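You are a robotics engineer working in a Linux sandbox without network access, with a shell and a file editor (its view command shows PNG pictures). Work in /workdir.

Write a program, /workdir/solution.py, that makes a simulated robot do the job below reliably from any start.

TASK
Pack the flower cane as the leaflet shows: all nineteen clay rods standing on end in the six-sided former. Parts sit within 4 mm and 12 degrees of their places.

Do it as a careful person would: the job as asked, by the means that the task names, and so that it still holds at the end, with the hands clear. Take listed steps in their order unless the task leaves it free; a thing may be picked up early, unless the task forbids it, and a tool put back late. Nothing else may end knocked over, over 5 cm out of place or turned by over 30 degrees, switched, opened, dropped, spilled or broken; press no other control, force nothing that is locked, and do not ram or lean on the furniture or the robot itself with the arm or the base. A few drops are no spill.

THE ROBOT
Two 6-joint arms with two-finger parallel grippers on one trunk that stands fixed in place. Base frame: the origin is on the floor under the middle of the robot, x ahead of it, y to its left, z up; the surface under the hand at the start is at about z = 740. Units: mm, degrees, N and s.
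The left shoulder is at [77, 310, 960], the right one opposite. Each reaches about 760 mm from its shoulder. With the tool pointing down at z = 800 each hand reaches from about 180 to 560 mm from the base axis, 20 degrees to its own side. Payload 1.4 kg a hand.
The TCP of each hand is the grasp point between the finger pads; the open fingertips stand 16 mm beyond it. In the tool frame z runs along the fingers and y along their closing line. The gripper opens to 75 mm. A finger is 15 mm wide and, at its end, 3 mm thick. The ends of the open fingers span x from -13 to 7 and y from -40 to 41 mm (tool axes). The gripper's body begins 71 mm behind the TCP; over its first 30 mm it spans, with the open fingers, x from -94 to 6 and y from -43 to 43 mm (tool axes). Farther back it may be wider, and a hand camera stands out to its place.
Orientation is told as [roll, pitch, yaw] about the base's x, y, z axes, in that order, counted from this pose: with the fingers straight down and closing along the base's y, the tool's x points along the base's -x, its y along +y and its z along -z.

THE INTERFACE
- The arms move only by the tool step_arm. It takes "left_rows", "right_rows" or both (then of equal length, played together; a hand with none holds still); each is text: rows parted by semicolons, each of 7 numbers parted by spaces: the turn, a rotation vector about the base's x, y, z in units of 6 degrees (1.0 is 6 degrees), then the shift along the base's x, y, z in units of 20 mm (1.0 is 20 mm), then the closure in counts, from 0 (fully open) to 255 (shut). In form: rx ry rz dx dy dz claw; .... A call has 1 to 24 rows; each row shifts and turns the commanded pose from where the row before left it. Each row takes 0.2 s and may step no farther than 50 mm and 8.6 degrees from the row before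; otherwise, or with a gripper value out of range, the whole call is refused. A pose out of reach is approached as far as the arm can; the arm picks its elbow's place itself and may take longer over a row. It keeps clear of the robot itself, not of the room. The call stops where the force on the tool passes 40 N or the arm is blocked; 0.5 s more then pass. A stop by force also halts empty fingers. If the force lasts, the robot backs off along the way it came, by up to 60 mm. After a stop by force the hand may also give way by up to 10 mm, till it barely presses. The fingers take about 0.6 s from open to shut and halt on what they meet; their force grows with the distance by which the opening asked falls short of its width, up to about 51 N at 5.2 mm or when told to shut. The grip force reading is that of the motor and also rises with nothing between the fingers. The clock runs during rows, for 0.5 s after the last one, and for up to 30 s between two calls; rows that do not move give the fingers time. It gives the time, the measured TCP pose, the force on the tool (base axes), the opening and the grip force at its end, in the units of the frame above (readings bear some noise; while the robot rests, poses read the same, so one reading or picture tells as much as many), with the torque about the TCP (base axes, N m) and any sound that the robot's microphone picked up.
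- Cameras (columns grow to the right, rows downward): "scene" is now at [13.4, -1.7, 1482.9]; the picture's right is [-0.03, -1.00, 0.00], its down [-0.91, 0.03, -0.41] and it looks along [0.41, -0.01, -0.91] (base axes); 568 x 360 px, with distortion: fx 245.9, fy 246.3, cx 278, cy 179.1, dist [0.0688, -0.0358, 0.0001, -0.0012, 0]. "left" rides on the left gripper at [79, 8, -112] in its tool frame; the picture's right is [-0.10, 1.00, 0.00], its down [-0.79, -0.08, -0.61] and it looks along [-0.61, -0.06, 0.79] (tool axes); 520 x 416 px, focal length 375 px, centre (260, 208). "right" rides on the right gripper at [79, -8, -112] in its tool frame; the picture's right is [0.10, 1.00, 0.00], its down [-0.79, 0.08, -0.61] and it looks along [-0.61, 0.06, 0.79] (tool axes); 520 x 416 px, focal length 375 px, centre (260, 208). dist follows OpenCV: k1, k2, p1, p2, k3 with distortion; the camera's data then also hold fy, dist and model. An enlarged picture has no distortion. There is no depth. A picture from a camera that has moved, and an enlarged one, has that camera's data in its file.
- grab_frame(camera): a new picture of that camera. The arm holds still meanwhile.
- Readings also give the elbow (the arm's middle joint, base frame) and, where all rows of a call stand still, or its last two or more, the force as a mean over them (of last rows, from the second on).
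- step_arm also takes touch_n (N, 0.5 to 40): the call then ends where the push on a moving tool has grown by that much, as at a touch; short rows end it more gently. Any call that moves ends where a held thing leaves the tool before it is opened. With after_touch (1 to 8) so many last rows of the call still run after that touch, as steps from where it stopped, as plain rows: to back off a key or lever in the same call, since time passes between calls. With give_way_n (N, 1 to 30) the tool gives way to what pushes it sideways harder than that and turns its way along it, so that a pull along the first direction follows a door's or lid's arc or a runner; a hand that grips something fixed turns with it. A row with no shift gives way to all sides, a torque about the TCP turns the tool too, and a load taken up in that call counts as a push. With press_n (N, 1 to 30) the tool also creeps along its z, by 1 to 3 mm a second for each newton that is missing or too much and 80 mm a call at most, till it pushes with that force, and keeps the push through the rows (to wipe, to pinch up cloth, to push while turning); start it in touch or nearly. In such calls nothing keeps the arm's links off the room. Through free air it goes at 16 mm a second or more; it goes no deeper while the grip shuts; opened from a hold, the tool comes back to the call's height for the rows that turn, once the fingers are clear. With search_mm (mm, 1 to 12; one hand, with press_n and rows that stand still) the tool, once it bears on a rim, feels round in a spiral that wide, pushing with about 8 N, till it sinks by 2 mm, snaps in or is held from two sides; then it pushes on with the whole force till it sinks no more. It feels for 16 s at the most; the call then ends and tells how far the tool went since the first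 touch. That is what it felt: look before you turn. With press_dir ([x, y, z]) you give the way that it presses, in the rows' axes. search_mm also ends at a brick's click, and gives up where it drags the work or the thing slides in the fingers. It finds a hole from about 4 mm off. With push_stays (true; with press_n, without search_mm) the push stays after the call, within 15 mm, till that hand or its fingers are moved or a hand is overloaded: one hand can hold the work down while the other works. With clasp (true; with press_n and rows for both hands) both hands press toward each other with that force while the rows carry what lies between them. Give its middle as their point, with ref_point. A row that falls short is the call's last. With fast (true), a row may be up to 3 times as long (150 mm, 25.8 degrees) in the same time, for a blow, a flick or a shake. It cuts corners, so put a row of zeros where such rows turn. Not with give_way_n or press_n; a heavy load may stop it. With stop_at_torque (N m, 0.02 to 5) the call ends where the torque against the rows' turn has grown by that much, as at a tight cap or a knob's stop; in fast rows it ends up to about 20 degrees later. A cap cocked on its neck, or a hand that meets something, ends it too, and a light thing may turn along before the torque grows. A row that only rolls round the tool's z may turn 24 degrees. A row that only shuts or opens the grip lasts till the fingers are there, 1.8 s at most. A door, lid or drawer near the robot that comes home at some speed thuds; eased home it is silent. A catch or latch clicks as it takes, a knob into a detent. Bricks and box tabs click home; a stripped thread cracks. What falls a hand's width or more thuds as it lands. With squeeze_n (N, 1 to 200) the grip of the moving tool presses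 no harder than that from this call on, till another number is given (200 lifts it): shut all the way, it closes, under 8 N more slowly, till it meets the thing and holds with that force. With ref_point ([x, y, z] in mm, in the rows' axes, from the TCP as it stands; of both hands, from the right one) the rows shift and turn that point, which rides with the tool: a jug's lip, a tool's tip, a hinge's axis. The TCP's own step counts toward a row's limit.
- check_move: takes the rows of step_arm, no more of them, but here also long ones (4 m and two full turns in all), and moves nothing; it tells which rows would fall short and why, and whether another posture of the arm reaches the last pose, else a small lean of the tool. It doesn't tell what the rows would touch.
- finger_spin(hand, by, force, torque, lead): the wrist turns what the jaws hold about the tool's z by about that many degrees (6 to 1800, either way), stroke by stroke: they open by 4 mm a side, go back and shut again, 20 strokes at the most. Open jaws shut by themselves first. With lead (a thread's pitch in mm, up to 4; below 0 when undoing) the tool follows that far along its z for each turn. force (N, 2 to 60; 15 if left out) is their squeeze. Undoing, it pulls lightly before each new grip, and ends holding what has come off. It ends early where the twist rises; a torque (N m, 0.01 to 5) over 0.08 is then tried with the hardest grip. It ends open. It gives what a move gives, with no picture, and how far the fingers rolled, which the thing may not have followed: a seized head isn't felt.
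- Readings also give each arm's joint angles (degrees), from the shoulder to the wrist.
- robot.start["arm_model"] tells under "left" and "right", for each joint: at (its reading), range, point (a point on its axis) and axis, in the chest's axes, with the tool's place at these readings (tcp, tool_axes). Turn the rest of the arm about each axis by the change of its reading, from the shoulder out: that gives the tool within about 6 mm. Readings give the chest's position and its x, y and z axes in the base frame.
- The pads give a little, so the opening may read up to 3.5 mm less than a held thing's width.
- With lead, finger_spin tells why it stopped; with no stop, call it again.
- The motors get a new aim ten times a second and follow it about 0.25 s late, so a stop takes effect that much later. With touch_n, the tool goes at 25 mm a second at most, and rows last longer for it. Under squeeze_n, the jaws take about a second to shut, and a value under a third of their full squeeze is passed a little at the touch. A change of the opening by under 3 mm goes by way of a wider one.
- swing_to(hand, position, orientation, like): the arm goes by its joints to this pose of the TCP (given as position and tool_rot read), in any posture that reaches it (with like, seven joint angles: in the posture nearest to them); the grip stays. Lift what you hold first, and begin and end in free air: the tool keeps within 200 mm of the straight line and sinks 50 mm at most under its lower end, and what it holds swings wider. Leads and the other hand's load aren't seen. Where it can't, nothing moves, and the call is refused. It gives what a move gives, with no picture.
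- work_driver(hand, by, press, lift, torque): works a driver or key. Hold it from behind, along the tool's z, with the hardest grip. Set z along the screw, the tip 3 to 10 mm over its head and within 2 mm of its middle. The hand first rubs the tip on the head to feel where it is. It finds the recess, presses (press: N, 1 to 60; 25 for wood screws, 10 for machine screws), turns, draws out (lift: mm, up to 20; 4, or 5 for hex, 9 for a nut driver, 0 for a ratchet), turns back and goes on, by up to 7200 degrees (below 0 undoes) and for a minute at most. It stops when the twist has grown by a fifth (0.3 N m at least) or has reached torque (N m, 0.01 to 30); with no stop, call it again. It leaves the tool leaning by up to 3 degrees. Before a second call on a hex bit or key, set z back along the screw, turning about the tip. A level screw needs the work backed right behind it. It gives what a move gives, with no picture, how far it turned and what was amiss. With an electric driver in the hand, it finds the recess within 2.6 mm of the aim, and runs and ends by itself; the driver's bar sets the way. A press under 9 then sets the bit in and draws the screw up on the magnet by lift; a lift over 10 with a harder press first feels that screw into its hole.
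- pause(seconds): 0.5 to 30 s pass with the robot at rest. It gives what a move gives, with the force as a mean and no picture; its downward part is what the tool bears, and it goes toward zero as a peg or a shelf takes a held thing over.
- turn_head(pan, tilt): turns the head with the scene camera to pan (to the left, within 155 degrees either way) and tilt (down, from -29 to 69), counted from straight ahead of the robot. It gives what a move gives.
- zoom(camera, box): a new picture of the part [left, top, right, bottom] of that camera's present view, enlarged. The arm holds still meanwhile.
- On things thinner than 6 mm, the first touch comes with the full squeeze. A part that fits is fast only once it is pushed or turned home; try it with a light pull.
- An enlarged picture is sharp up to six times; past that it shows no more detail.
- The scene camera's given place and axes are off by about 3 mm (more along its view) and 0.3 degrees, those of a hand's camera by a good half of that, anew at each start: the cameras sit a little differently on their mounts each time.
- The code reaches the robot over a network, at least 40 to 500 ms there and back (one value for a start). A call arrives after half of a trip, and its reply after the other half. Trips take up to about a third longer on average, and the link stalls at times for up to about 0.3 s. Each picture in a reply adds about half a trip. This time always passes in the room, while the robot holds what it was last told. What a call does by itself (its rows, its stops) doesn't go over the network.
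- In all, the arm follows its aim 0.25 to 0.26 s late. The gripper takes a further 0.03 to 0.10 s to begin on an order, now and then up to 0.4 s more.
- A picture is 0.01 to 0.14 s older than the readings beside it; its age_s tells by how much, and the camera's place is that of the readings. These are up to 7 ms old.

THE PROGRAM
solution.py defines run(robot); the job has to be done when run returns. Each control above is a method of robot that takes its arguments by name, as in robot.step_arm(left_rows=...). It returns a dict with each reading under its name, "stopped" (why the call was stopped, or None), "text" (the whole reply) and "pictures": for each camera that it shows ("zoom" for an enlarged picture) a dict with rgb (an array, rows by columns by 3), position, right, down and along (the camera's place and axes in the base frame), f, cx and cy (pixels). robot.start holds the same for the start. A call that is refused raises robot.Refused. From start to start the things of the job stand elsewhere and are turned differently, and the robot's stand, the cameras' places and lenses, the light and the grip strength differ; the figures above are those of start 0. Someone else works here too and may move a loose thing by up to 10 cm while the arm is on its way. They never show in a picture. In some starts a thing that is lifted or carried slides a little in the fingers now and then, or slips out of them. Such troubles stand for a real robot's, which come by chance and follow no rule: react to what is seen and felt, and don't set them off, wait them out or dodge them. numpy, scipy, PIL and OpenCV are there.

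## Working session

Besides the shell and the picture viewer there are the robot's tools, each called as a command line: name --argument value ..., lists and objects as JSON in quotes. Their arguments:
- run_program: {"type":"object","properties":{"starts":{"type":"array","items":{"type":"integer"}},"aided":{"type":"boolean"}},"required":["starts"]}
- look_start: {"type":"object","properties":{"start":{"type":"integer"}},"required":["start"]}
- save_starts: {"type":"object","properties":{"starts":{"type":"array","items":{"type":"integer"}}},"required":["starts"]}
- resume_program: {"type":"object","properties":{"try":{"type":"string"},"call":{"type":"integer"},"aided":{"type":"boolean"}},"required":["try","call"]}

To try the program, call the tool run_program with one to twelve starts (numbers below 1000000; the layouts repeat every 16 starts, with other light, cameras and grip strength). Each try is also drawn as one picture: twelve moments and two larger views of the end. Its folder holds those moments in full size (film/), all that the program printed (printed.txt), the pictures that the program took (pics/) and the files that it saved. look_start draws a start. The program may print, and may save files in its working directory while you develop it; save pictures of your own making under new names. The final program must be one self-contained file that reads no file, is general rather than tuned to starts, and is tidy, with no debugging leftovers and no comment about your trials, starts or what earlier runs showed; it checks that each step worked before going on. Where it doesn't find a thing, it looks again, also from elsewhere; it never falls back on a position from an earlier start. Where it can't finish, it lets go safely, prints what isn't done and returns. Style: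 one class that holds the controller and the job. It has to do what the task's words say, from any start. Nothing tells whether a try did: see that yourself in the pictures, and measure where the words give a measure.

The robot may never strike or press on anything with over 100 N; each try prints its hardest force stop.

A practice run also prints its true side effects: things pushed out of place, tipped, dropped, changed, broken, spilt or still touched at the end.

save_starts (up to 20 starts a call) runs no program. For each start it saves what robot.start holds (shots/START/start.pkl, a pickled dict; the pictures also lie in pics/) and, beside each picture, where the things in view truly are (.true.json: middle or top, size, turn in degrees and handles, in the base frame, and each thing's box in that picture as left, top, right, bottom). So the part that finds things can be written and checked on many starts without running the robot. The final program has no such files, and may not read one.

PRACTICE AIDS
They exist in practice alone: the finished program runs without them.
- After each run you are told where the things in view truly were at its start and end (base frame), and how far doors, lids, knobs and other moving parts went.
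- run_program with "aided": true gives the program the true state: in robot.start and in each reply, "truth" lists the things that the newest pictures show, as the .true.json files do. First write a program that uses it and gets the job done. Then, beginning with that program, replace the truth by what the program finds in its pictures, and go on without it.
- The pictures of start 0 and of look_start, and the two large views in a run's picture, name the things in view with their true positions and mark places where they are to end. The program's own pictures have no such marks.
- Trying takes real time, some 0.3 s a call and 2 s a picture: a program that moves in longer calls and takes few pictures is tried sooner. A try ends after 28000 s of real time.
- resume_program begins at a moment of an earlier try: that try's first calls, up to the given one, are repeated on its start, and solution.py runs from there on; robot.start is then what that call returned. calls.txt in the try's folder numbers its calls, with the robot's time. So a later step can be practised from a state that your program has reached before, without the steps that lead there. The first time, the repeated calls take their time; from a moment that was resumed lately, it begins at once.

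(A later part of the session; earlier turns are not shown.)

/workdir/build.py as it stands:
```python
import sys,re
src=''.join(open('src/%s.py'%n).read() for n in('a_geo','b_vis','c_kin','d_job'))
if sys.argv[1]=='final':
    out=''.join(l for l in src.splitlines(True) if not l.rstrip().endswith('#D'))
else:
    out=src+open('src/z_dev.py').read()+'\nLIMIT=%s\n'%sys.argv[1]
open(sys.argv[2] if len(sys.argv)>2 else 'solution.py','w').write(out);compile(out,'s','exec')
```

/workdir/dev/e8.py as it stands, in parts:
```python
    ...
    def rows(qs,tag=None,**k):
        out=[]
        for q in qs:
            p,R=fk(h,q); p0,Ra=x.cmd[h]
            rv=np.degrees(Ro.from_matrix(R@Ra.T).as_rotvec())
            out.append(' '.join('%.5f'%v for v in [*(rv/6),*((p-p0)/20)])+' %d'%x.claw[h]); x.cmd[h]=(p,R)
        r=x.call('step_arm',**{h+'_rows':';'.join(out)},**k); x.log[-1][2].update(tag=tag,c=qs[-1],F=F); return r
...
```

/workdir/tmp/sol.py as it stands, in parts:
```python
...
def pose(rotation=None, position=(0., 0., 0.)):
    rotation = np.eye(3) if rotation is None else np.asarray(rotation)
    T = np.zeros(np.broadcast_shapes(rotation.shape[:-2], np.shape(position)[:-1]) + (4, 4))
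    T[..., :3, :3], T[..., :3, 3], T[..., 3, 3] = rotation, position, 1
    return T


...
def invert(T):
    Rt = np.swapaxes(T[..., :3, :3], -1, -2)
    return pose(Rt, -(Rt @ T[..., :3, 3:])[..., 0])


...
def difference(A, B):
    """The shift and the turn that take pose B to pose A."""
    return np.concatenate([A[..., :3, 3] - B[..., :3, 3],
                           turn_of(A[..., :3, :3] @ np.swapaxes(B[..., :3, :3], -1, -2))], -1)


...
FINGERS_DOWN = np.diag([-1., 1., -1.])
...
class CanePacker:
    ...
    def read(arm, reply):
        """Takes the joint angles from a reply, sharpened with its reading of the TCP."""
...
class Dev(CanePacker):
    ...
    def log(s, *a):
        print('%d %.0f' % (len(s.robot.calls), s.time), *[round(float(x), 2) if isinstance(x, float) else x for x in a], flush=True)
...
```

View /workdir/start0/pics/000_scene.png

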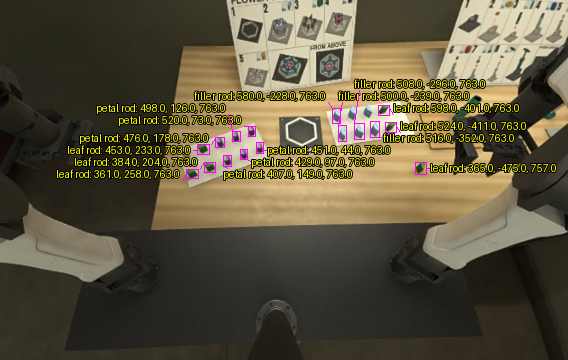

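```bash
cd /workdir && ls runs/015_start175 | grep -v dbg_; grep -n "insert\|release\|placed\|other\|plan" runs/015_start175/printed.txt | cut -c1-170 | head -120
```

```text
calls.txt
dbg
film
film.png
log.pkl
pics
printed.txt
solution.py
23:32 62 plan filler 30 right [ 425.22 -184.45  763.  ] cost 6.5 width 14.4 False tilt 0
27:34 68 plan filler 30 right [ 425.14 -185.1   762.37] cost 6.6 width 14.4 False tilt 0
36:46 95 plan filler 30 left [ 328.38 -161.41  757.  ] cost 2.2 width 14.4 True tilt 30
41:51 112 plan filler 30 left [ 327.49 -162.82  758.56] cost 1.8 width 14.4 True tilt 30
46:60 128 insert cost 1.3 drop 2.5 room 2.5 [-2.  0.] [0.6 0. ]
61:80 161   release [-0.4  -1.03  0.39 -0.25  0.15  0.23]
63:83 166   placed filler 30 0.99 76 [-0.52 -1.04 -0.04  0.03  0.    0.36]
64:83 166 plan filler 90 right [ 424.75 -241.14  763.  ] cost 6.1 width 14.4 False tilt 0
69:87 181 plan filler 90 right [ 424.25 -241.84  761.51] cost 5.9 width 14.4 False tilt 0
78:101 212 plan filler 90 right [ 327.75 -240.19  757.  ] cost 0.9 width 14.4 True tilt 20
82:104 221 plan filler 90 right [ 328.02 -240.58  756.52] cost 0.9 width 14.4 True tilt 20
87:109 230 insert cost 0.6 drop 2.5 room 2.5 [-2.  0.] [0.6 0. ]
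102:125 257   release [-0.4  -0.35  0.64  0.07 -0.18  0.1 ]
104:128 262   placed filler 90 0.84 88 [-0.35 -0.26  0.07 -0.03  0.2  -0.07]
105:128 262 plan filler -30 right [ 505.57 -297.21  763.  ] cost 0.8 width 14.4 True tilt 20
109:130 267 plan filler -30 right [ 505.42 -299.01  761.73] cost 0.9 width 14.4 True tilt 20
114:135 276 insert cost 0.6 drop 2.5 room 2.5 [-2. -0.] [ 0.6 -0. ]
129:151 304   release [ 0.17 -1.32  3.45 -0.26 -0.81  0.8 ]
131:154 308   placed filler -30 0.86 98 [-0.32 -2.77  0.24  0.28  0.14  0.64]
132:154 308 plan filler 150 right [ 427.18 -298.6   763.  ] cost 5.3 width 14.4 False tilt 0
136:156 316 plan filler 150 right [ 425.82 -299.45  762.4 ] cost 5.6 width 14.4 False tilt 0
145:171 347 plan filler 150 right [ 326.27 -280.77  757.  ] cost 0.5 width 14.4 True tilt 10
149:174 356 plan filler 150 right [ 326.06 -280.93  756.88] cost 0.6 width 14.4 True tilt 10
154:179 366 insert cost 0.4 drop 2.5 room 2.5 [-2.  0.] [0.6 0. ]
169:196 393   release [-0.04 -0.01  2.43  0.14 -0.23 -0.32]
171:199 397   placed filler 150 0.2 24 [ 0.43 -0.04  0.15 -0.16 -0.2  -0.1 ]
172:199 397 plan filler -90 right [ 505.45 -240.83  763.  ] cost 0.5 width 14.4 True tilt 10
176:201 402 plan filler -90 right [ 505.77 -242.62  762.05] cost 0.6 width 14.4 True tilt 10
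181:207 414 insert cost 0.4 drop 2.5 room 2.5 [-2.  0.] [0.6 0. ]
196:226 445   release [ 0.58  0.4   1.68 -0.15 -0.    0.26]
198:229 449    other filler 150 0.07 6 [ 0.91  0.79 -0.2  -0.05 -0.19 -0.82]
199:229 449   placed filler -90 0.83 99 [-0.43 -1.35 -0.02  0.12  0.17  0.15]
200:229 449 plan filler -150 right [ 503.83 -184.07  763.  ] cost 0.6 width 14.4 True tilt 10
204:231 453 plan filler -150 right [ 504.92 -184.67  762.24] cost 0.8 width 14.4 True tilt 10
209:238 466 insert cost 0.4 drop 2.5 room 2.5 [-2.  0.] [0.6 0. ]
224:249 484   release [ 0.28 -0.17  2.9  -0.04 -0.29  0.45]
226:252 488    other filler 90 0.85 79 [-0.24 -0.11  0.37  0.19 -0.08 -0.08]
227:252 488    other filler 150 0.18 15 [-0.5   1.17  0.24 -0.01 -0.03 -0.9 ]
228:252 488   placed filler -150 0.66 74 [ 0.32 -0.63  0.38 -0.11  0.03  0.38]
229:252 488 plan leaf 0 right [ 333.68 -472.57  757.  ] cost 2.8 width 16.8 True tilt 20
233:254 495 plan leaf 0 right [ 332.06 -476.35  755.89] cost 2.8 width 16.8 True tilt 20
238:262 510 insert cost 3.0 drop 16.5 room 2.4 [-6.  -1.2] [ 0.2 -0.6]
249:272 527   release [-0.02 -1.15 17.25 -0.24  0.28  0.16]
251:275 532    other filler 150 0.07 2 [ 0.65 -0.29  0.05  0.    0.05  0.01]
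252:275 532   placed leaf 0 0.85 99 [-0.61 -1.87  0.48 -0.5   0.16  0.39]
253:275 532 plan leaf 60 right [ 500.95 -356.26  763.  ] cost 2.7 width 16.8 True tilt 20
257:278 540 plan leaf 60 right [ 500.74 -358.57  761.19] cost 2.7 width 16.8 True tilt 20
262:283 550 insert cost 3.1 drop 16.5 room 2.4 [-6.6 -0.4] [ 0.4 -0.2]
273:296 574   release [ 0.02 -1.38 14.33  0.49  0.03  0.  ]
275:299 579    other filler 30 0.93 63 [ 0.48 -2.23  0.21  0.16 -0.55 -0.25]
276:299 579    other filler 150 0.09 4 [ 0.35  0.01  0.01 -0.    0.03  0.04]
277:299 579   placed leaf 60 0.89 104 [-0.71 -1.03  0.22  0.09 -0.26  0.03]
278:299 579 plan leaf 120 right [ 426.54 -356.28  763.  ] cost 2.4 width 16.8 True tilt -0
282:302 588 plan leaf 120 right [ 426.19 -358.01  761.24] cost 2.4 width 16.8 True tilt -0
287:308 599 insert cost 2.6 drop 14.5 room 2.4 [-6.8  0. ] [0.6 0. ]
298:319 622   release [-4.02 -0.55 13.91  0.12  0.04  0.75]
300:322 626    other filler 150 0.37 34 [-0.93  1.78 -0.14 -0.19  0.11 -0.47]
301:322 626   placed leaf 120 0.88 103 [-4.27 -0.57  0.22  0.14 -0.01  0.94]
302:322 626 plan leaf -60 left [448.89 292.48 763.  ] cost 4.9 width 16.8 True tilt 35
307:326 640 plan leaf -60 left [448.98 294.89 761.31] cost 4.4 width 16.8 True tilt 35
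312:331 650 insert cost 3.7 drop 15.5 room 1.8 [-7.  -1.6] [-1.  -1.6]
324:342 670   release [-2.3  -2.59 15.78 -0.63 -0.01 -0.21]
326:345 674    other filler -90 0.86 59 [ 0.2  -2.16 -0.27  0.04  0.07 -0.19]
327:345 674    other filler -30 0.86 56 [ 0.46 -1.97 -0.17  0.21  0.01  0.26]
328:345 674   placed leaf -60 0.8 94 [-3.03 -2.85  0.21  0.26 -0.08 -0.55]
329:345 674 plan leaf 180 left [357.34 316.91 763.  ] cost 3.0 width 16.8 True tilt 20
333:348 683 plan leaf 180 left [356.75 319.06 761.92] cost 3.0 width 16.8 True tilt 20
338:355 696 insert cost 3.2 drop 13.5 room 2.4 [-6.2  0. ] [0.6 0. ]
349:370 723   release [-2.93 -2.44 14.34  0.32  0.16 -0.56]
351:373 727    other filler 150 0.89 73 [ 0.61 -0.71 -0.14 -0.03 -0.18 -0.05]
352:373 727   placed leaf 180 1.0 82 [-1.7  -1.98  0.49  0.17 -0.09  0.95]
353:373 727 plan leaf -120 left [380.63 262.95 763.  ] cost 6.2 width 16.8 True tilt 40
357:375 734 plan leaf -120 left [379.97 265.44 761.54] cost 6.3 width 16.8 True tilt 40
362:382 748 insert cost 5.1 drop 14.5 room 2.2 [-7.  -1.2] [-0.2 -1. ]
373:395 771   release [-0.27 -0.05 15.45  0.39 -0.3  -0.12]
375:398 775    other filler -90 0.96 55 [ 0.3  -1.7   0.09 -0.04  0.17 -0.02]
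376:398 775    other filler -30 0.97 73 [ 0.08 -1.46  0.43  0.04 -0.03  0.23]
377:398 775   placed leaf -120 0.87 91 [-0.65 -0.39  0.21  0.34  0.31  0.29]
378:398 775 plan petal 30 left [471.98 238.73 763.  ] cost 4.9 width 19.9 True tilt 30
382:400 782 plan petal 30 left [472.04 240.98 762.22] cost 4.9 width 19.9 True tilt 30
387:408 797 insert cost 3.6 drop 15.5 room 2.4 [-3.8 -1. ] [ 0.6 -0.4]
398:424 826   release [ 1.2  -0.05 13.67  0.11 -0.29 -0.01]
400:427 831    other filler -30 0.88 57 [ 0.61 -1.84 -0.11 -0.03 -0.32  0.03]
401:427 831    other leaf 60 0.99 76 [ 0.1  -0.93 -0.24  0.02 -0.05 -0.21]
402:427 831    other leaf 180 0.57 12 [-1.27 -3.21 -0.21 -0.01 -0.   -0.38]
403:427 831   placed petal 30 0.06 5 [ 1.3   0.28 -0.04 -0.02  0.02  0.44]
404:427 831 plan petal 90 left [448.85 105.61 763.  ] cost 7.4 width 19.3 False tilt 5
408:429 838 plan petal 90 left [448.5  105.77 762.85] cost 7.8 width 19.3 False tilt 5
417:441 865 plan petal 90 right [370.11  82.27 757.  ] cost 3.3 width 19.3 True tilt 20
422:446 881 plan petal 90 right [368.57  82.26 758.7 ] cost 2.8 width 19.3 True tilt 20
427:455 898 insert cost 2.7 drop 14.5 room -0.6 [-0.4 -2.2] [-0.4 -2.2]
448:494 965   release [-1.35 -2.57 12.99  0.25 -0.04 -0.  ]
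450:497 969    other filler 30 0.98 55 [-0.11 -2.88 -0.21 -0.05 -0.16 -0.02]
451:497 969    other filler 150 0.78 46 [ 0.31 -0.64 -0.48  0.44  0.42 -0.49]
452:497 969    other leaf 0 0.69 44 [-0.31 -1.72  0.1   0.12 -0.1   0.  ]
453:497 969    other leaf 60 0.92 59 [ 0.34 -1.42 -0.25 -0.07 -0.03  3.15]
454:497 969    other leaf 120 0.43 34 [-3.46  0.84 -0.06 -0.36 -0.03 -0.29]
455:497 969    other leaf 180 0.88 61 [-0.64 -1.84 -0.33 -0.09  0.02  0.04]
456:497 969    other petal 30 0.02 2 [ 1.29 -0.26  0.04  0.02  0.01  0.38]
457:497 969   placed petal 90 0.5 42 [-0.91 -3.09  0.03  0.12  0.08  0.97]
458:497 969 plan petal 150 left [426.47 157.31 763.  ] cost 4.3 width 19.9 True tilt 20
463:501 986 plan petal 150 left [426.26 158.9  762.74] cost 3.9 width 19.9 True tilt 20
468:507 997 insert cost 3.4 drop 15.5 room 1.1 [-5.8  1. ] [-3.2  1. ]
480:523 1027   release [-4.51  0.99 18.91  0.24  0.11 -0.73]
482:526 1031    other filler 90 0.89 74 [ 0.17 -0.45  0.19  0.06  0.02  0.01]
483:526 1031    other leaf 120 0.19 14 [-4.14  0.24  0.14  0.01 -0.05  0.24]
484:526 1031    other petal 90 0.84 54 [ 0.04 -2.53  0.3  -0.24  0.04  4.99]
485:526 1031   placed petal 150 0.17 13 [-5.05  1.62  0.18 -0.05  0.01 -2.16]
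486:526 1031 plan petal -30 left [516.78 135.15 763.  ] cost 4.7 width 19.9 True tilt 30
490:528 1039 plan petal -30 left [517.57 136.23 761.74] cost 4.8 width 19.9 True tilt 30
495:536 1054 insert cost 3.3 drop 12.5 room 0.6 [-2.  -0.2] [-0.2 -0. ]
510:555 1087   release [ 2.02 -0.98 18.99 -0.54 -0.45  0.24]
512:558 1092    other filler -30 0.37 23 [ 0.97 -2.01  0.03  0.01  0.16 -0.06]
513:558 1092    other leaf -60 0.51 48 [-1.45 -2.31 -0.13  0.63  0.41  0.6 ]
514:558 1092    other petal 30 0.03 2 [ 1.11  0.23 -0.07 -0.03 -0.02 -0.23]
515:558 1092    other petal 150 0.4 29 [-6.5   0.92  0.39  0.   -0.04 -2.34]
516:558 1092   placed petal -30 0.15 13 [ 1.81 -1.    0.03  0.01 -0.04  1.78]
517:558 1092 plan petal -90 left [494.07 186.69 763.  ] cost 4.1 width 19.3 True tilt 35
521:560 1099 plan petal -90 left [494.16 188.25 761.98] cost 4.5 width 19.3 True tilt 35
526:570 1118 insert cost 4.0 drop 15.5 room 0.7 [-3.  -1.4] [-0.8 -1.2]
```

```bash
cd /workdir && cat tmp/t_plan.py; cat tmp/mo.py; cat dev/x2.py | head -60
```

```text
import sys,glob,os
os.system('python build.py 19 tmp/sol.py');exec(open('tmp/sol.py').read())
class Fake:
    Refused=KeyError
    def __init__(s,st,log):
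        s.start=st;s.calls=[];s.P=[l for l in log if l[0]=='grab_frame'][0][2];s.Z=[l[2] for l in log if l[0]=='zoom' and l[1]['camera']=='scene']
    def turn_head(s,**k):pass
    def grab_frame(s,**k):return s.P
    def zoom(s,**k):return s.Z.pop(0)
for f in sorted(glob.glob('runs/01[01]*/log.pkl')):
    if sys.argv[1:] and f[14:17] not in sys.argv[1:]: continue
    st,log=pickle.load(open(f,'rb'));j=Dev(Fake(st,log));j.log=lambda *a:0;t0=time.time()
    for a in j.arms:a.parked=True
    j.survey();out=[]
    while j.open_slots():
        slot=j.next_slot();rods=[r for r in j.loose if r.kind==slot.kind];s=''
        for _ in range(3):
            try:p=j.plan(slot,rods)
            except RuntimeError as e: s+='FAIL';p=None;break
            for a in j.arms:a.parked=a is not p.arm
            s+=p.arm.side[0].upper()+'%d'%np.degrees(np.arcsin(-(p.rod.pose@p.grip)[2,0])).round()+('' if stands(p.rod.pose) else 'ly')+('w' if p.width>25 else '')
            j.loose=[r for r in j.loose if r is not p.rod]
            if p.direct: s+=':%.0f'%p.cost;break
            g=Record(poses=p.grip[None],widths=np.array([p.width]),costs=np.zeros(1))
            c,_,pl=j.best_staging(p.arm,p.rod,g,np.zeros(1),*j.staging(p.rod,slot));pl=pl@END_OVER_END if pl[2,2]<0 else pl
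            rods=[Record(kind=slot.kind,pose=pl,sure=False)];j.loose+=rods;s+='>'
        slot.rod=Record(kind=slot.kind,pose=j.former@slot.place);out.append(s)
    print(f[14:17],j.former[:2,3].round(),len(j.spots),'%.0fs'%(time.time()-t0),' '.join(out),flush=True)
import sys
from PIL import Image
def mont(files,out,cols=2,scale=1.0):
    ims=[Image.open(f).convert('RGB') for f in files]
    w=max(i.width for i in ims);h=max(i.height for i in ims)
    rows=(len(ims)+cols-1)//cols
    M=Image.new('RGB',(w*cols,h*rows))
    for k,i in enumerate(ims): M.paste(i,((k%cols)*w,(k//cols)*h))
    if scale!=1: M=M.resize((int(M.width*scale),int(M.height*scale)),Image.LANCZOS)
    M.save(out)
if __name__=='__main__':
    mont(sys.argv[4:],sys.argv[1],int(sys.argv[2]),float(sys.argv[3]))

def run(robot):
    rec = Recorder(robot); job = Dev(rec); job.snaps = []; job.snapshot = lambda: 0; job.draw = lambda *a: 0; job.log = lambda *a: 0
    for arm in job.arms: job.resync(arm)
    arm = job.arms[1]
    H = level_pose(50, 25, (480, -60, 850)); job.travel(arm, H, 20); out = []
    def swing(c):
        T = forward(arm, c)[0]
        r = rec.swing_to(hand='right', position=T[:3, 3].tolist(), orientation=Rotation.from_matrix(T[:3, :3] @ FINGERS_DOWN).as_euler('xyz', degrees=True).tolist())
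        job.read(arm, r); arm.command = c.copy(); job.time = r['time']
    def note(tag): out.append((tag, arm.command.copy(), arm.reading.copy(), job.time))
    q0 = links_for(arm, H); dq = links_for(arm, raised(H, -10)) - q0; s = np.where(dq >= 0, 1., -1); s[0] = 1; s[4] = -1; s[5] = 1
    band = np.where(s > 0, USUAL_LAG[0], -USUAL_LAG[1]); back = np.maximum(np.abs(dq) * 1.5, [.8, 1.2, 1, 1.2, 1.2, 1.2]); rng = np.random.default_rng(0)
    for tag in ('swing', 'slow', 'slowsync', 'long'):
        for i in range(12):
            q = q0 + rng.normal(size=6) * .25
            a, m, e = q - s * (back + band), q - s * back + s * band, q + s * band
            if tag == 'swing': swing(a); swing(e)
            else:
                if tag == 'slow': job.send(arm, [(a + e) / 2, a, a, a])
                else: swing(a)
                prof = [.2, .4, .55, .7, .8, .88, .94, .98, 1, 1, 1] if tag != 'long' else [.33, .67, 1] + [1] * 10
                job.send(arm, [m] + [m + (e - m) * t for t in prof])
            note(tag)
    for tag in ('sw', 'st'):
      for j, amp in ((3, 1.5), (2, 1.7)):
        swing(q0)
        for v in np.r_[np.linspace(0, 1, 9), np.linspace(1, -1, 17)[1:], np.linspace(-1, 1, 17)[1:]]:
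            c = q0.copy(); c[j] += v * amp
            swing(c) if tag == 'sw' else job.send(arm, [c] * 5)
            note(tag + str(j))
    pickle.dump((out, vars(arm)), open('hyst.pkl', 'wb'))
    print(rec.calls[-90][2]['text'][-200:])
```

```bash
cd /workdir && cat dev/xlib.py | head -40; python - <<'E'
import json,glob
f=sorted(glob.glob('shots/7/pics/*scene*.true.json'))[0];d=json.load(open(f))
d=d if isinstance(d,list) else d.get('things',d)
for t in d:
    if 'petal' in str(t): print(t)
E
head -30 runs/015_start175/calls.txt | cut -c1-150; grep -n "settle" runs/015_start175/printed.txt | sed -n 1,40p
```

```text
import numpy as np, pickle, math
from scipy.spatial.transform import Rotation as Ro
R0=np.diag([-1.,1,-1])
def rot(rpy): return Ro.from_euler('xyz',rpy,degrees=True).as_matrix()@R0
def tool(yaw,tilt): return Ro.from_euler('yz',[-tilt,yaw],degrees=True).as_matrix()@R0
class X:
    def __init__(s,robot):
        s.robot=robot; s.last=robot.start; s.log=[]
        s.cmd={h:s.pose(h) for h in('left','right')}; s.claw={'left':0,'right':0}
    def pose(s,h): return np.array(s.last[h+'_position']),rot(s.last[h+'_tool_rot'])
    def call(s,name,**k):
        r=getattr(s.robot,name)(**k)
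        if 'left_position' in r: s.last=r
        s.log.append((name,k,{a:b for a,b in r.items()},dict(s.cmd)))
        return r
    def move(s,h,p,R=None,claw=None,step=40,ang=8,hold=0,**k):
        p0,Ra=s.cmd[h]; p=np.array(p,float)
        if R is None: R=Ra
        if claw is not None: s.claw[h]=claw
        rv=np.degrees(Ro.from_matrix(R@Ra.T).as_rotvec()); d=p-p0
        n=max(1,math.ceil(np.linalg.norm(d)/step),math.ceil(np.linalg.norm(rv)/ang))
        rows=[' '.join('%.5f'%v for v in [*(rv/n/6),*(d/n/20)])+' %d'%s.claw[h]]*n+['0 0 0 0 0 0 %d'%s.claw[h]]*hold
        s.cmd[h]=(p,R)
        for i in range(0,len(rows),24):
            r=s.call('step_arm',**{h+'_rows':';'.join(rows[i:i+24])},**k)
        q,Q=s.pose(h)
        if r['stopped']: print(h,'t',r['time'],'cmd',p.round(1),'err',(q-p).round(1),np.degrees(Ro.from_matrix(Q@R.T).as_rotvec()).round(1),'F',r[h+'_force'],'gap',r[h+'_finger_gap'],r[h+'_grasp_force'],'q',r[h+'_joint angles'],r['stopped'],list(r.get('pictures',{})))
        return r
    def grab(s,c): return s.call('grab_frame',camera=c)['pictures'][c]
    def zoom(s,c,b): return s.call('zoom',camera=c,box=[int(v) for v in b])['pictures']['zoom']
    def save(s): pickle.dump((s.robot.start,s.log),open('log.pkl','wb'))
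def proj(p,P):
    d=np.array(P,float)-p['position']; z=d@p['along']
    return np.stack([p['cx']+p['f']*(d@p['right'])/z,p['cy']+p.get('fy',p['f'])*(d@p['down'])/z],-1)
{'name': 'petal rod', 'centre': [374.0, 170.0, 763.0], 'size': [19.0, 22.0, 34.0], 'yaw': -96.0, 'tilt': 0, 'foot_top_z': [746.0, 780.0], 'box': [222, 180, 232, 192]}
{'name': 'petal rod', 'centre': [371.0, 227.0, 763.0], 'size': [19.0, 22.0, 34.0], 'yaw': -99.0, 'tilt': 0, 'foot_top_z': [746.0, 780.0], 'box': [202, 180, 211, 191]}
{'name': 'petal rod', 'centre': [369.0, 284.0, 763.0], 'size': [19.0, 22.0, 34.0], 'yaw': -98.0, 'tilt': 0, 'foot_top_z': [746.0, 780.0], 'box': [180, 179, 192, 191]}
{'name': 'petal rod', 'centre': [449.0, 173.0, 763.0], 'size': [19.0, 22.0, 34.0], 'yaw': -78.0, 'tilt': 0, 'foot_top_z': [746.0, 780.0], 'box': [225, 157, 234, 169]}
{'name': 'petal rod', 'centre': [514.0, 256.0, 750.0], 'size': [19.0, 22.0, 34.0], 'yaw': 108.0, 'tilt': 90, 'foot_top_z': [740.0, 759.0]}
{'name': 'petal rod', 'centre': [459.0, 305.0, 763.0], 'size': [19.0, 22.0, 34.0], 'yaw': 2.0, 'tilt': 0, 'foot_top_z': [746.0, 780.0], 'box': [180, 152, 191, 164]}
1 1.4 s swing_to
2 2.1 s swing_to
3 5.2 s step_arm
4 8.2 s step_arm
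5 9.4 s turn_head
6 9.5 s grab_frame
7 9.7 s zoom
8 9.9 s zoom
9 10.1 s zoom
10 10.2 s zoom
11 10.4 s zoom
12 10.5 s zoom
13 21.2 s step_arm
14 21.3 s grab_frame
15 21.4 s grab_frame
16 25.1 s step_arm
17 25.2 s grab_frame
18 29.8 s step_arm
19 29.9 s grab_frame
20 35.9 s step_arm
21 36.0 s grab_frame
22 42.0 s step_arm
23 44.0 s step_arm
24 48.3 s step_arm
25 48.4 s grab_frame
26 48.5 s grab_frame
27 51.6 s step_arm
28 51.7 s grab_frame
29 56.2 s step_arm
30 56.3 s grab_frame
28:35 71   settle 0 [-1.03  0.16  0.75  0.12  0.11 -0.21]
29:36 73   settle 0 [-0.29  0.59 -0.29 -0.01  0.22  0.24]
35:43 88   settle 0 [ 1.01  0.66  0.97 -0.21 -0.3   0.12]
42:53 116   settle 1 [-0.71  0.95  1.37 -0.    0.04  0.03]
43:57 123   settle 3 [ 0.23 -0.33  2.91 -0.06 -0.28  0.13]
50:67 141   settle 4 [ 0.47  0.16  0.13  0.12 -0.53 -0.08]
51:69 146   settle 1 [-0.27  0.58  0.86 -0.17  0.28 -0.08]
54:73 152   settle 2 [-0.12  1.57  0.06  0.54 -0.25  0.18]
57:78 160   settle 4 [-1.09  0.46  2.29  0.18 -0.22 -0.58]
58:79 161   settle 1 [ 2.31  1.73  2.24  0.25 -0.14 -0.1 ]
70:88 184   settle 0 [-0.63  0.31 -0.93  0.19  0.06 -0.2 ]
71:92 192   settle 3 [-0.    0.5   1.31 -0.6  -0.14  0.23]
77:98 205   settle 0 [ 2.53 -1.69  1.21 -0.31 -0.27  0.23]
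83:105 223   settle 0 [ 0.92  0.03  0.64  0.06 -0.1  -0.08]
84:106 225   settle 0 [ 0.34 -0.32 -0.2   0.12 -0.09 -0.04]
91:112 237   settle 0 [-0.93 -0.74 -1.79  0.08  0.11 -0.27]
92:114 242   settle 1 [-0.42  0.94 -0.82  0.41 -0.02 -0.03]
95:118 248   settle 2 [ 2.1   1.31  2.95  0.09 -0.46 -0.5 ]
98:123 256   settle 4 [-0.83  0.    1.59  0.02 -0.06 -0.52]
99:124 257   settle 1 [ 1.33  0.7   1.65 -0.05  0.13 -0.01]
110:131 270   settle 0 [ 0.36  0.04  1.09  0.04 -0.17  0.18]
111:132 272   settle 0 [-1.01  0.4  -0.37  0.05 -0.12  0.11]
118:138 284   settle 0 [-0.71  0.52  0.48  0.17 -0.05  0.25]
119:140 289   settle 1 [ 0.37  0.48  2.59  0.25 -0.06 -0.29]
122:144 295   settle 2 [ 0.1   2.64  2.45  0.44  0.23 -0.34]
125:149 302   settle 4 [ 0.92  0.32 -0.7  -0.01  0.21 -0.53]
126:150 304   settle 1 [ 0.37  1.22 -0.94  0.22  0.71 -0.8 ]
137:157 319   settle 0 [-0.9  -0.05  0.11 -0.08  0.49  0.1 ]
138:161 327   settle 3 [ 0.48  0.17 -0.84  0.08  0.25  0.24]
144:168 341   settle 1 [ 0.06 -1.01  0.85 -0.07 -0.03 -0.47]
150:175 358   settle 0 [ 0.87 -0.84  0.27 -0.53 -0.31 -0.07]
151:176 361   settle 0 [ 0.51 -0.04 -0.36 -0.18 -0.18  0.19]
158:183 373   settle 1 [ 1.09  0.31 -1.55  0.32 -0.27  0.21]
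159:186 380   settle 2 [-0.84 -2.57  2.65 -0.44  0.03 -0.25]
162:190 386   settle 2 [ 0.63 -1.19  1.18 -0.23  0.05 -0.23]
165:194 391   settle 3 [-0.22 -0.35  0.22 -0.16  0.16  0.24]
166:195 393   settle 1 [ 0.08  0.08  0.12 -0.14  0.18  0.28]
177:202 405   settle 0 [-0.6  -0.47  1.48  0.04  0.25 -0.08]
178:204 409   settle 1 [ 0.04 -0.01  0.9  -0.17 -0.18 -0.32]
185:213 425   settle 3 [-0.36  0.02  1.49  0.16  0.05  0.34]
```

```bash
cd /workdir && python - <<'E'
import pickle,numpy as np,glob
np.set_printoptions(precision=2,suppress=True,linewidth=200)
for f in sorted(glob.glob('runs/017*/hyst.pkl')):
    out,arm=pickle.load(open(f,'rb'))
    for tag in('swing','slow','slowsync','long'):
        d=np.array([c-q for t,c,q,_ in out if t==tag]);print(f[5:17],tag,d.mean(0),d.std(0))
    for tag,j in(('st3',3),('st2',2)):
        d=np.array([(c[j],q[j]) for t,c,q,_ in out if t==tag]);print(tag,'c-q',d[:,0]-d[:,1]);print('   dq',np.diff(d[:,1]))
E
cat dev/x1.py; cat tmp/t_hyst.py | head -30
```

```text
017_start162 swing [ 0.48  1.51  1.05 -1.51 -0.91  1.06] [0.05 0.11 0.31 0.19 0.09 0.08]
017_start162 slow [ 0.37  1.28  0.63 -0.84 -0.63  0.54] [0.08 0.11 0.11 0.17 0.15 0.11]
017_start162 slowsync [ 0.38  1.2   0.75 -0.83 -0.68  0.55] [0.05 0.1  0.18 0.2  0.11 0.12]
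017_start162 long [ 0.3   1.17  0.81 -0.93 -0.52  0.62] [0.04 0.1  0.17 0.16 0.06 0.1 ]
st3 c-q [-0.01  0.17  0.35  0.54  0.72  0.92  0.75  0.7   0.88  0.71  0.42  0.26  0.07 -0.15 -0.3  -0.49 -0.67 -0.79 -0.98 -0.78 -0.96 -0.75 -0.93 -1.1  -0.83 -0.53 -0.24 -0.04  0.14  0.32  0.51  0.69  0.87
  0.62  0.81  0.99  0.75  0.94  0.64  0.85  1.01]
   dq [-0.    0.01 -0.    0.01 -0.01  0.36  0.23  0.01 -0.01  0.1  -0.02 -0.    0.04 -0.04  0.   -0.   -0.06 -0.   -0.39 -0.01 -0.39 -0.02 -0.01 -0.46 -0.11 -0.11 -0.01  0.01  0.    0.   -0.    0.01  0.45
 -0.    0.01  0.42  0.    0.48 -0.02  0.03]
st2 c-q [-0.18  0.03  0.23  0.4   0.59  0.5   0.41  0.61  0.41  0.19 -0.01 -0.22 -0.43 -0.63 -0.78 -0.95 -1.16 -0.77 -0.49 -0.6  -0.78 -0.95 -1.16 -1.01 -1.18 -0.96 -0.69 -0.46 -0.25 -0.05  0.18  0.37  0.51
  0.4   0.54  0.75  0.96  1.09  0.97  0.62  0.82]
   dq [-0.    0.01  0.05  0.02  0.3   0.3   0.01  0.41  0.01 -0.02 -0.01  0.   -0.01 -0.07 -0.04 -0.   -0.6  -0.49 -0.1  -0.03 -0.04 -0.   -0.37 -0.04 -0.   -0.06 -0.01 -0.01  0.02 -0.01  0.02  0.07  0.32
  0.07  0.    0.01  0.08  0.33  0.56  0.01]
017_start175 swing [ 0.49  1.48  1.02 -1.35 -0.87  0.93] [0.07 0.12 0.26 0.13 0.12 0.1 ]
017_start175 slow [ 0.41  1.14  0.69 -0.79 -0.7   0.48] [0.06 0.12 0.3  0.25 0.09 0.09]
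017_start175 slowsync [ 0.39  1.11  0.82 -0.83 -0.63  0.48] [0.1  0.15 0.28 0.25 0.13 0.12]
017_start175 long [ 0.35  1.12  0.83 -0.82 -0.57  0.52] [0.07 0.19 0.29 0.2  0.08 0.14]
st3 c-q [-0.09  0.12  0.27  0.47  0.61  0.45  0.6   0.62  0.8   0.61  0.2   0.03 -0.18 -0.36 -0.53 -0.56 -0.71 -0.49 -0.67 -0.86 -0.75 -0.93 -0.8  -1.02 -1.09 -0.73 -0.55 -0.34 -0.06  0.01  0.3   0.47  0.58
  0.8   1.    0.46  0.69  0.86  0.45  0.62  0.81]
   dq [-0.03  0.04 -0.01  0.04  0.35  0.03  0.17  0.01  0.    0.23 -0.02  0.02 -0.01 -0.01 -0.16 -0.04 -0.41 -0.01  0.   -0.29 -0.   -0.32  0.03 -0.12 -0.17 -0.   -0.02 -0.09  0.11 -0.1   0.01  0.09 -0.04
 -0.01  0.72 -0.04  0.01  0.6   0.02  0.  ]
st2 c-q [-0.14  0.06  0.22  0.26  0.46  0.58  0.12  0.27  0.48  0.25  0.05 -0.15 -0.41 -0.57 -0.66 -0.55 -0.55 -0.64 -0.93 -1.09 -1.22 -1.05 -1.18 -0.98 -1.11 -0.88 -0.67 -0.45 -0.27 -0.05  0.11  0.35  0.51
  0.36  0.57  0.35  0.55  0.52  0.68  0.68  0.81]
   dq [ 0.01  0.06  0.17  0.02  0.09  0.68  0.06 -0.    0.02 -0.01 -0.02  0.05 -0.05 -0.13 -0.32 -0.21 -0.12  0.07 -0.05 -0.08 -0.38 -0.09 -0.41 -0.08 -0.02  0.   -0.01  0.03 -0.    0.05 -0.03  0.06  0.36
  0.01  0.43  0.01  0.25  0.06  0.2   0.09]

def run(robot):
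    rec = Recorder(robot); job = Dev(rec); job.snaps = []; job.snapshot = lambda: 0; job.draw = lambda *a: 0
    for arm in job.arms: job.resync(arm)
    job.survey(); arm = job.arms[1]; job.calibrate(arm)
    middle = job.former[:3, 3]
    bearing = math.degrees(math.atan2(*(middle - arm.shoulder)[1::-1]))
    job.travel(arm, level_pose(bearing + 20, 25, middle + 45 * UP + 30 * spin(2, bearing + 20)[:, 0]), 20)
    job.sight_former(arm, job.look(arm)); out = []
    def note(j):
        view = job.look(arm); view.pose = hand_pose(arm) @ arm.camera
        fit = track(view, FORMER, job.former, firmness(3, 1), (7, 5, 3, 2, 2))
        r = rec.calls[-2][2]
        out.append((j, arm.command.copy(), arm.reading.copy(), invert(view.pose) @ fit.pose, fit.information, fit.support, r['right_force'], r['right_ft_torque']))
    base = arm.reading.copy(); job.send(arm, [base] * 4)
    for j, amp in enumerate((.8, 2.4, 1.7, 1.5, 1.4, 1.4)):
        for v in np.r_[np.linspace(0, 1, 9), np.linspace(1, -1, 17)[1:], np.linspace(-1, .5, 13)[1:], 0]:
            c = base.copy(); c[j] += v * amp
            job.send(arm, [c] * 2); note(j)
    pickle.dump((out, vars(arm), job.former), open('hyst.pkl', 'wb'))
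    print('\n' * 60)
import pickle,sys,os,numpy as np
os.system('python build.py 19 tmp/sol.py');exec(open('tmp/sol.py').read())
sys.path.insert(0,'tmp');from plot import *
ims=[];D={}
for run in sys.argv[1:]:
    out,arm,F=pickle.load(open(run+'/hyst.pkl','rb'));arm=Record(**arm)
    for j in range(6):
        O=[o for o in out if o[0]==j];q0=O[0][2]
        cam=lambda q:hand_pose(arm,q)@arm.camera
        C0=cam(q0);F0=C0@O[0][3]
        J=difference(cam(q0+.01*np.eye(6))@O[0][3],F0).T/.01
        vis=[]
        for o in O:
            d=difference(F0,C0@o[3]);W=o[4]
            P=np.eye(6)/.03**2;P[j,j]=0
            vis.append(np.linalg.solve(J.T@W@J+P,J.T@W@d)[j])
        c=np.array([o[1][j]-q0[j] for o in O]);q=np.array([o[2][j]-q0[j] for o in O]);v=np.array(vis)
        oth=np.array([o[2]-q0 for o in O]);oth[:,j]=0
        D[run,j]=c,q,v
        print(run[-3:],j,'others drift',np.ptp(oth,axis=0))
        if run==sys.argv[1]: ims.append((plot([(c,q),(c,v)],400,300,'J%d cmd->read(red),link(green)'%(j+1))))
for j in range(6): ims.append(plot([(D[r,j][0]-D[r,j][1],D[r,j][1]-D[r,j][2]) for r in sys.argv[1:]],400,300,'J%d c-q -> read-link'%(j+1)))
grid(ims,3,'tmp/m.png');pickle.dump(D,open('tmp/hyst.pkl','wb'))
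```

```bash
cd /workdir && python - <<'E'
import pickle,numpy as np
from scipy.optimize import least_squares
np.set_printoptions(precision=3,suppress=True,linewidth=200)
D=pickle.load(open('tmp/hyst.pkl','rb'))
for (r,j),(c,q,v) in sorted(D.items(),key=lambda k:k[0][1]):
    x=c-q;y=q-v
    f=lambda p:p[0]*np.tanh((x-p[3])/p[1])+p[2]-y
    s=least_squares(lambda p:np.r_[f(p),.02*p[3],.01*(p[1]-.4)],[.1,.3,0,0]);lin=np.polyfit(x,y,1)
    dq=np.diff(v);big=np.abs(dq)[np.abs(dq)>.08]
    print(r[-3:],j+1,s.x,'rms %.3f lin %.3f rms %.3f'%(f(s.x).std(),lin[0],(np.polyval(lin,x)-y).std()),'band',x.min().round(2),x.max().round(2),'jumps',np.sort(big)[-4:])
st,calls,_,_=pickle.load(open('runs/015_start175/log.pkl','rb'))
print([k for k in calls[13][2]]);print(calls[13][0],calls[12][2]['left_joint angles'],calls[13][2].get('left_joint angles'));print(list(calls[12][2].get('pictures',{})))
# creep between the end of a move and the picture
d=[]
for a,b in zip(calls,calls[1:]):
    if a[0]=='step_arm' and b[0] in('grab_frame','zoom') and 'left_position' in b[2]:
        d.append(max(np.abs(np.subtract(a[2][s+'_position'],b[2][s+'_position'])).max() for s in('left','right')))
print(len(d),np.percentile(d,[50,90,99]) if d else 0)
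E
```

```text
175 1 [ 0.175  0.209  0.005 -0.048] rms 0.026 lin 0.480 rms 0.038 band -0.47 0.42 jumps [0.1   0.157 0.176 0.212]
162 1 [0.177 0.181 0.108 0.025] rms 0.042 lin 0.511 rms 0.052 band -0.45 0.43 jumps [0.085 0.088]
170 1 [0.181 0.2   0.082 0.084] rms 0.043 lin 0.547 rms 0.049 band -0.3 0.49 jumps [0.133 0.134 0.135 0.146]
175 2 [ 0.061  0.901 -0.061 -0.358] rms 0.028 lin 0.041 rms 0.029 band -1.93 1.47 jumps [0.448 0.582 0.693 0.754]
162 2 [ 0.093  1.622 -0.032  0.134] rms 0.022 lin 0.045 rms 0.023 band -1.89 1.31 jumps [0.373 0.478 0.505 0.716]
170 2 [ 0.073  1.186 -0.035 -0.289] rms 0.019 lin 0.041 rms 0.020 band -2.23 1.61 jumps [0.31  0.411 0.463 0.537]
175 3 [ 0.011  0.     0.053 -0.459] rms 0.048 lin 0.016 rms 0.049 band -1.13 0.62 jumps [0.361 0.37  0.572 0.6  ]
162 3 [ 0.012  0.29   0.017 -0.232] rms 0.033 lin 0.015 rms 0.033 band -1.04 0.93 jumps [0.279 0.409 0.425 0.653]
170 3 [ 0.027  0.44  -0.013 -0.042] rms 0.022 lin 0.035 rms 0.023 band -1.0 0.87 jumps [0.506 0.577 0.65  0.924]
175 4 [0.018 0.193 0.049 0.531] rms 0.027 lin 0.017 rms 0.028 band -1.12 0.99 jumps [0.257 0.329 0.445 0.728]
162 4 [-0.019  0.008  0.127 -0.002] rms 0.042 lin -0.023 rms 0.043 band -0.94 0.97 jumps [0.342 0.377 0.415 0.569]
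170 4 [-0.015  0.     0.218 -0.138] rms 0.096 lin -0.015 rms 0.096 band -1.05 1.32 jumps [0.41  0.45  0.724 0.874]
175 5 [ 0.081  0.391 -0.028 -0.041] rms 0.052 lin 0.117 rms 0.055 band -0.72 0.92 jumps [0.297 0.301 0.301 0.529]
162 5 [ 0.086  0.388 -0.003  0.009] rms 0.041 lin 0.117 rms 0.045 band -0.95 0.9 jumps [0.465 0.482 0.515 0.679]
170 5 [ 0.112  0.667 -0.007  0.282] rms 0.032 lin 0.114 rms 0.034 band -0.91 0.87 jumps [0.287 0.318 0.534 0.586]
175 6 [0.044 0.348 0.011 0.233] rms 0.030 lin 0.062 rms 0.032 band -0.86 0.76 jumps [0.41  0.444 0.482 0.652]
162 6 [0.067 0.44  0.031 0.032] rms 0.030 lin 0.086 rms 0.032 band -1.07 0.53 jumps [0.405 0.427 0.447 0.631]
170 6 [ 0.07   0.463 -0.02  -0.082] rms 0.031 lin 0.092 rms 0.033 band -0.92 0.98 jumps [0.317 0.397 0.48  0.496]
['stopped', 'text', 'taken', 'truth', 'pictures']
grab_frame [29.0, 11.8, 0.0, 112.1, 56.5, 90.2, 4.2] None
[]
0 0
```

```bash
cd /workdir && python build.py 19 tmp/sol.py && python - <<'E'
exec(open('tmp/sol.py').read())
st,calls,_,_=pickle.load(open('runs/015_start175/log.pkl','rb'))
print(calls[13][2]['taken'],calls[13][2]['text'][:400]);print(calls[13][2]['pictures'])
def tcp(r,s): return pose(Rotation.from_euler("xyz", r[s+"_tool_rot"], degrees=True).as_matrix()@FINGERS_DOWN,r[s+'_position'])
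def cam(p):
    u,_,vt=np.linalg.svd(np.array([p['right'],p['down'],p['along']]).T);return pose(u@vt,p['position'])
M={s:invert(tcp(st,s))@cam(st['pictures'][s]) for s in('left','right')}
d=[]
for a,b in zip(calls,calls[1:]):
    if a[0]=='step_arm' and b[0]=='grab_frame':
        s=b[1]['camera'];d.append(difference(cam(b[2]['pictures'][s])@invert(M[s]),tcp(a[2],s)))
d=np.array(d);print(len(d));print(np.percentile(np.abs(d),[50,90,99],axis=0))
E
```

```text
 taken
{'left': {'position': array([ 223.3,  209.4, 1004.9]), 'right': array([0.51, 0.86, 0.  ]), 'down': array([ 0.69, -0.4 ,  0.61]), 'along': array([ 0.52, -0.3 , -0.8 ]), 'f': 375.0, 'cx': 260.0, 'cy': 208.0, 'age_s': 0.04}}
104
[[0.41 0.31 0.18 0.05 0.04 0.03]
 [0.82 0.97 0.36 0.1  0.08 0.07]
 [1.32 1.51 0.53 0.13 0.14 0.09]]
```

```bash
cd /workdir && python - <<'E'
exec(open('tmp/sol.py').read())
st,calls,_,_=pickle.load(open('runs/015_start175/log.pkl','rb'))
np.set_printoptions(precision=4)
print(calls[13][2]['pictures'])
np.set_printoptions(precision=2)
def tcp(r,s): return pose(Rotation.from_euler("xyz", r[s+"_tool_rot"], degrees=True).as_matrix()@FINGERS_DOWN,r[s+'_position'])
def cam(p):
    u,_,vt=np.linalg.svd(np.array([p['right'],p['down'],p['along']]).T);return pose(u@vt,p['position'])
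M={s:invert(tcp(st,s))@cam(st['pictures'][s]) for s in('left','right')}
n=0
for i,(a,b) in enumerate(zip(calls,calls[1:])):
    if a[0]=='step_arm' and b[0]=='grab_frame' and i>40:
        s=b[1]['camera'];rows=a[1].get(s+'_rows');
        if not rows: continue
        R=np.array([[float(v) for v in r.split()] for r in rows.split(';')])
        print(i,s,difference(cam(b[2]['pictures'][s])@invert(M[s]),tcp(a[2],s)),'last rows mm',R[-4:,3:6].sum(0)*20,len(R));n+=1
        if n>24:break
E
```

```text
{'left': {'position': array([ 223.3,  209.4, 1004.9]), 'right': array([0.5055, 0.8628, 0.0025]), 'down': array([ 0.6853, -0.4033,  0.6064]), 'along': array([ 0.5242, -0.3048, -0.7951]), 'f': 375.0, 'cx': 260.0, 'cy': 208.0, 'age_s': 0.04}}
49 left [-0.5   0.44  0.09 -0.05  0.08  0.03] last rows mm [-23.99 -22.33  -6.11] 14
60 left [-0.95  0.34  0.14 -0.06  0.07 -0.03] last rows mm [17.64 19.03  1.84] 12
68 left [-0.64  0.52 -0.22 -0.    0.01  0.06] last rows mm [-0.23  0.58 -1.58] 6
72 left [-0.6   0.52  0.09 -0.09  0.06 -0.02] last rows mm [ 0.39 -0.73  0.29] 6
78 left [-0.51  0.41  0.27 -0.02  0.07  0.08] last rows mm [ 0.15  0.08 -0.01] 6
85 right [-0.34 -0.02  0.24  0.03 -0.06  0.05] last rows mm [  0.55  27.49 -13.44] 21
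95 right [-0.05  1.23  0.22  0.11  0.09  0.04] last rows mm [-4.98  2.05 -1.47] 23
102 right [-1.31 -0.12  0.24 -0.1  -0.03  0.01] last rows mm [-0.47 -0.14 -9.94] 13
109 right [-0.55 -0.3   0.08 -0.01 -0.06 -0.  ] last rows mm [-0.29 -0.22 -9.98] 19
113 right [-0.35 -0.11 -0.02 -0.    0.   -0.04] last rows mm [-0.02 -0.64 -1.  ] 6
117 right [-0.5  -0.25 -0.05 -0.02 -0.   -0.04] last rows mm [ 0.37 -0.12  0.92] 6
123 right [-0.38 -0.11 -0.03 -0.03 -0.07 -0.01] last rows mm [-0.    0.22 -0.  ] 6
128 right [-0.51 -0.19 -0.25 -0.01 -0.08 -0.04] last rows mm [-0.43 -0.01 -9.97] 18
135 right [ 0.4   0.26  0.02  0.09 -0.04  0.02] last rows mm [-0.37 -0.19 -9.97] 20
139 right [ 0.2   0.27  0.14  0.12 -0.04 -0.05] last rows mm [-0.38 -0.2  -1.14] 6
143 right [ 0.36  0.22  0.31  0.13 -0.02  0.  ] last rows mm [0.62 0.4  1.82] 6
149 right [ 0.37  0.43  0.35  0.06  0.04 -0.01] last rows mm [ 0.61 -0.34  0.91] 6
154 right [-0.25 -0.21 -0.14  0.05 -0.09 -0.01] last rows mm [-0.44  0.   -9.96] 22
164 right [-1.18  0.02  0.05 -0.1   0.04 -0.02] last rows mm [-6.4  -0.16 -1.87] 18
172 right [ 0.33  0.83  0.17  0.08 -0.    0.05] last rows mm [-0.5  -0.07 -9.94] 13
179 right [-0.02 -0.08  0.38  0.04  0.04 -0.03] last rows mm [-1.42 29.48 -2.49] 14
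185 right [ 0.06  0.47 -0.09  0.14  0.04  0.05] last rows mm [0.87 0.27 2.43] 6
189 right [ 0.11  0.38 -0.15  0.05  0.   -0.02] last rows mm [0.5  0.1  1.01] 6
194 right [ 0.36  0.36  0.22  0.11 -0.    0.03] last rows mm [-0.26  0.36 -0.01] 6
199 right [-0.54 -0.16 -0.03 -0.03 -0.    0.05] last rows mm [-0.39 -0.05 -9.98] 19
```

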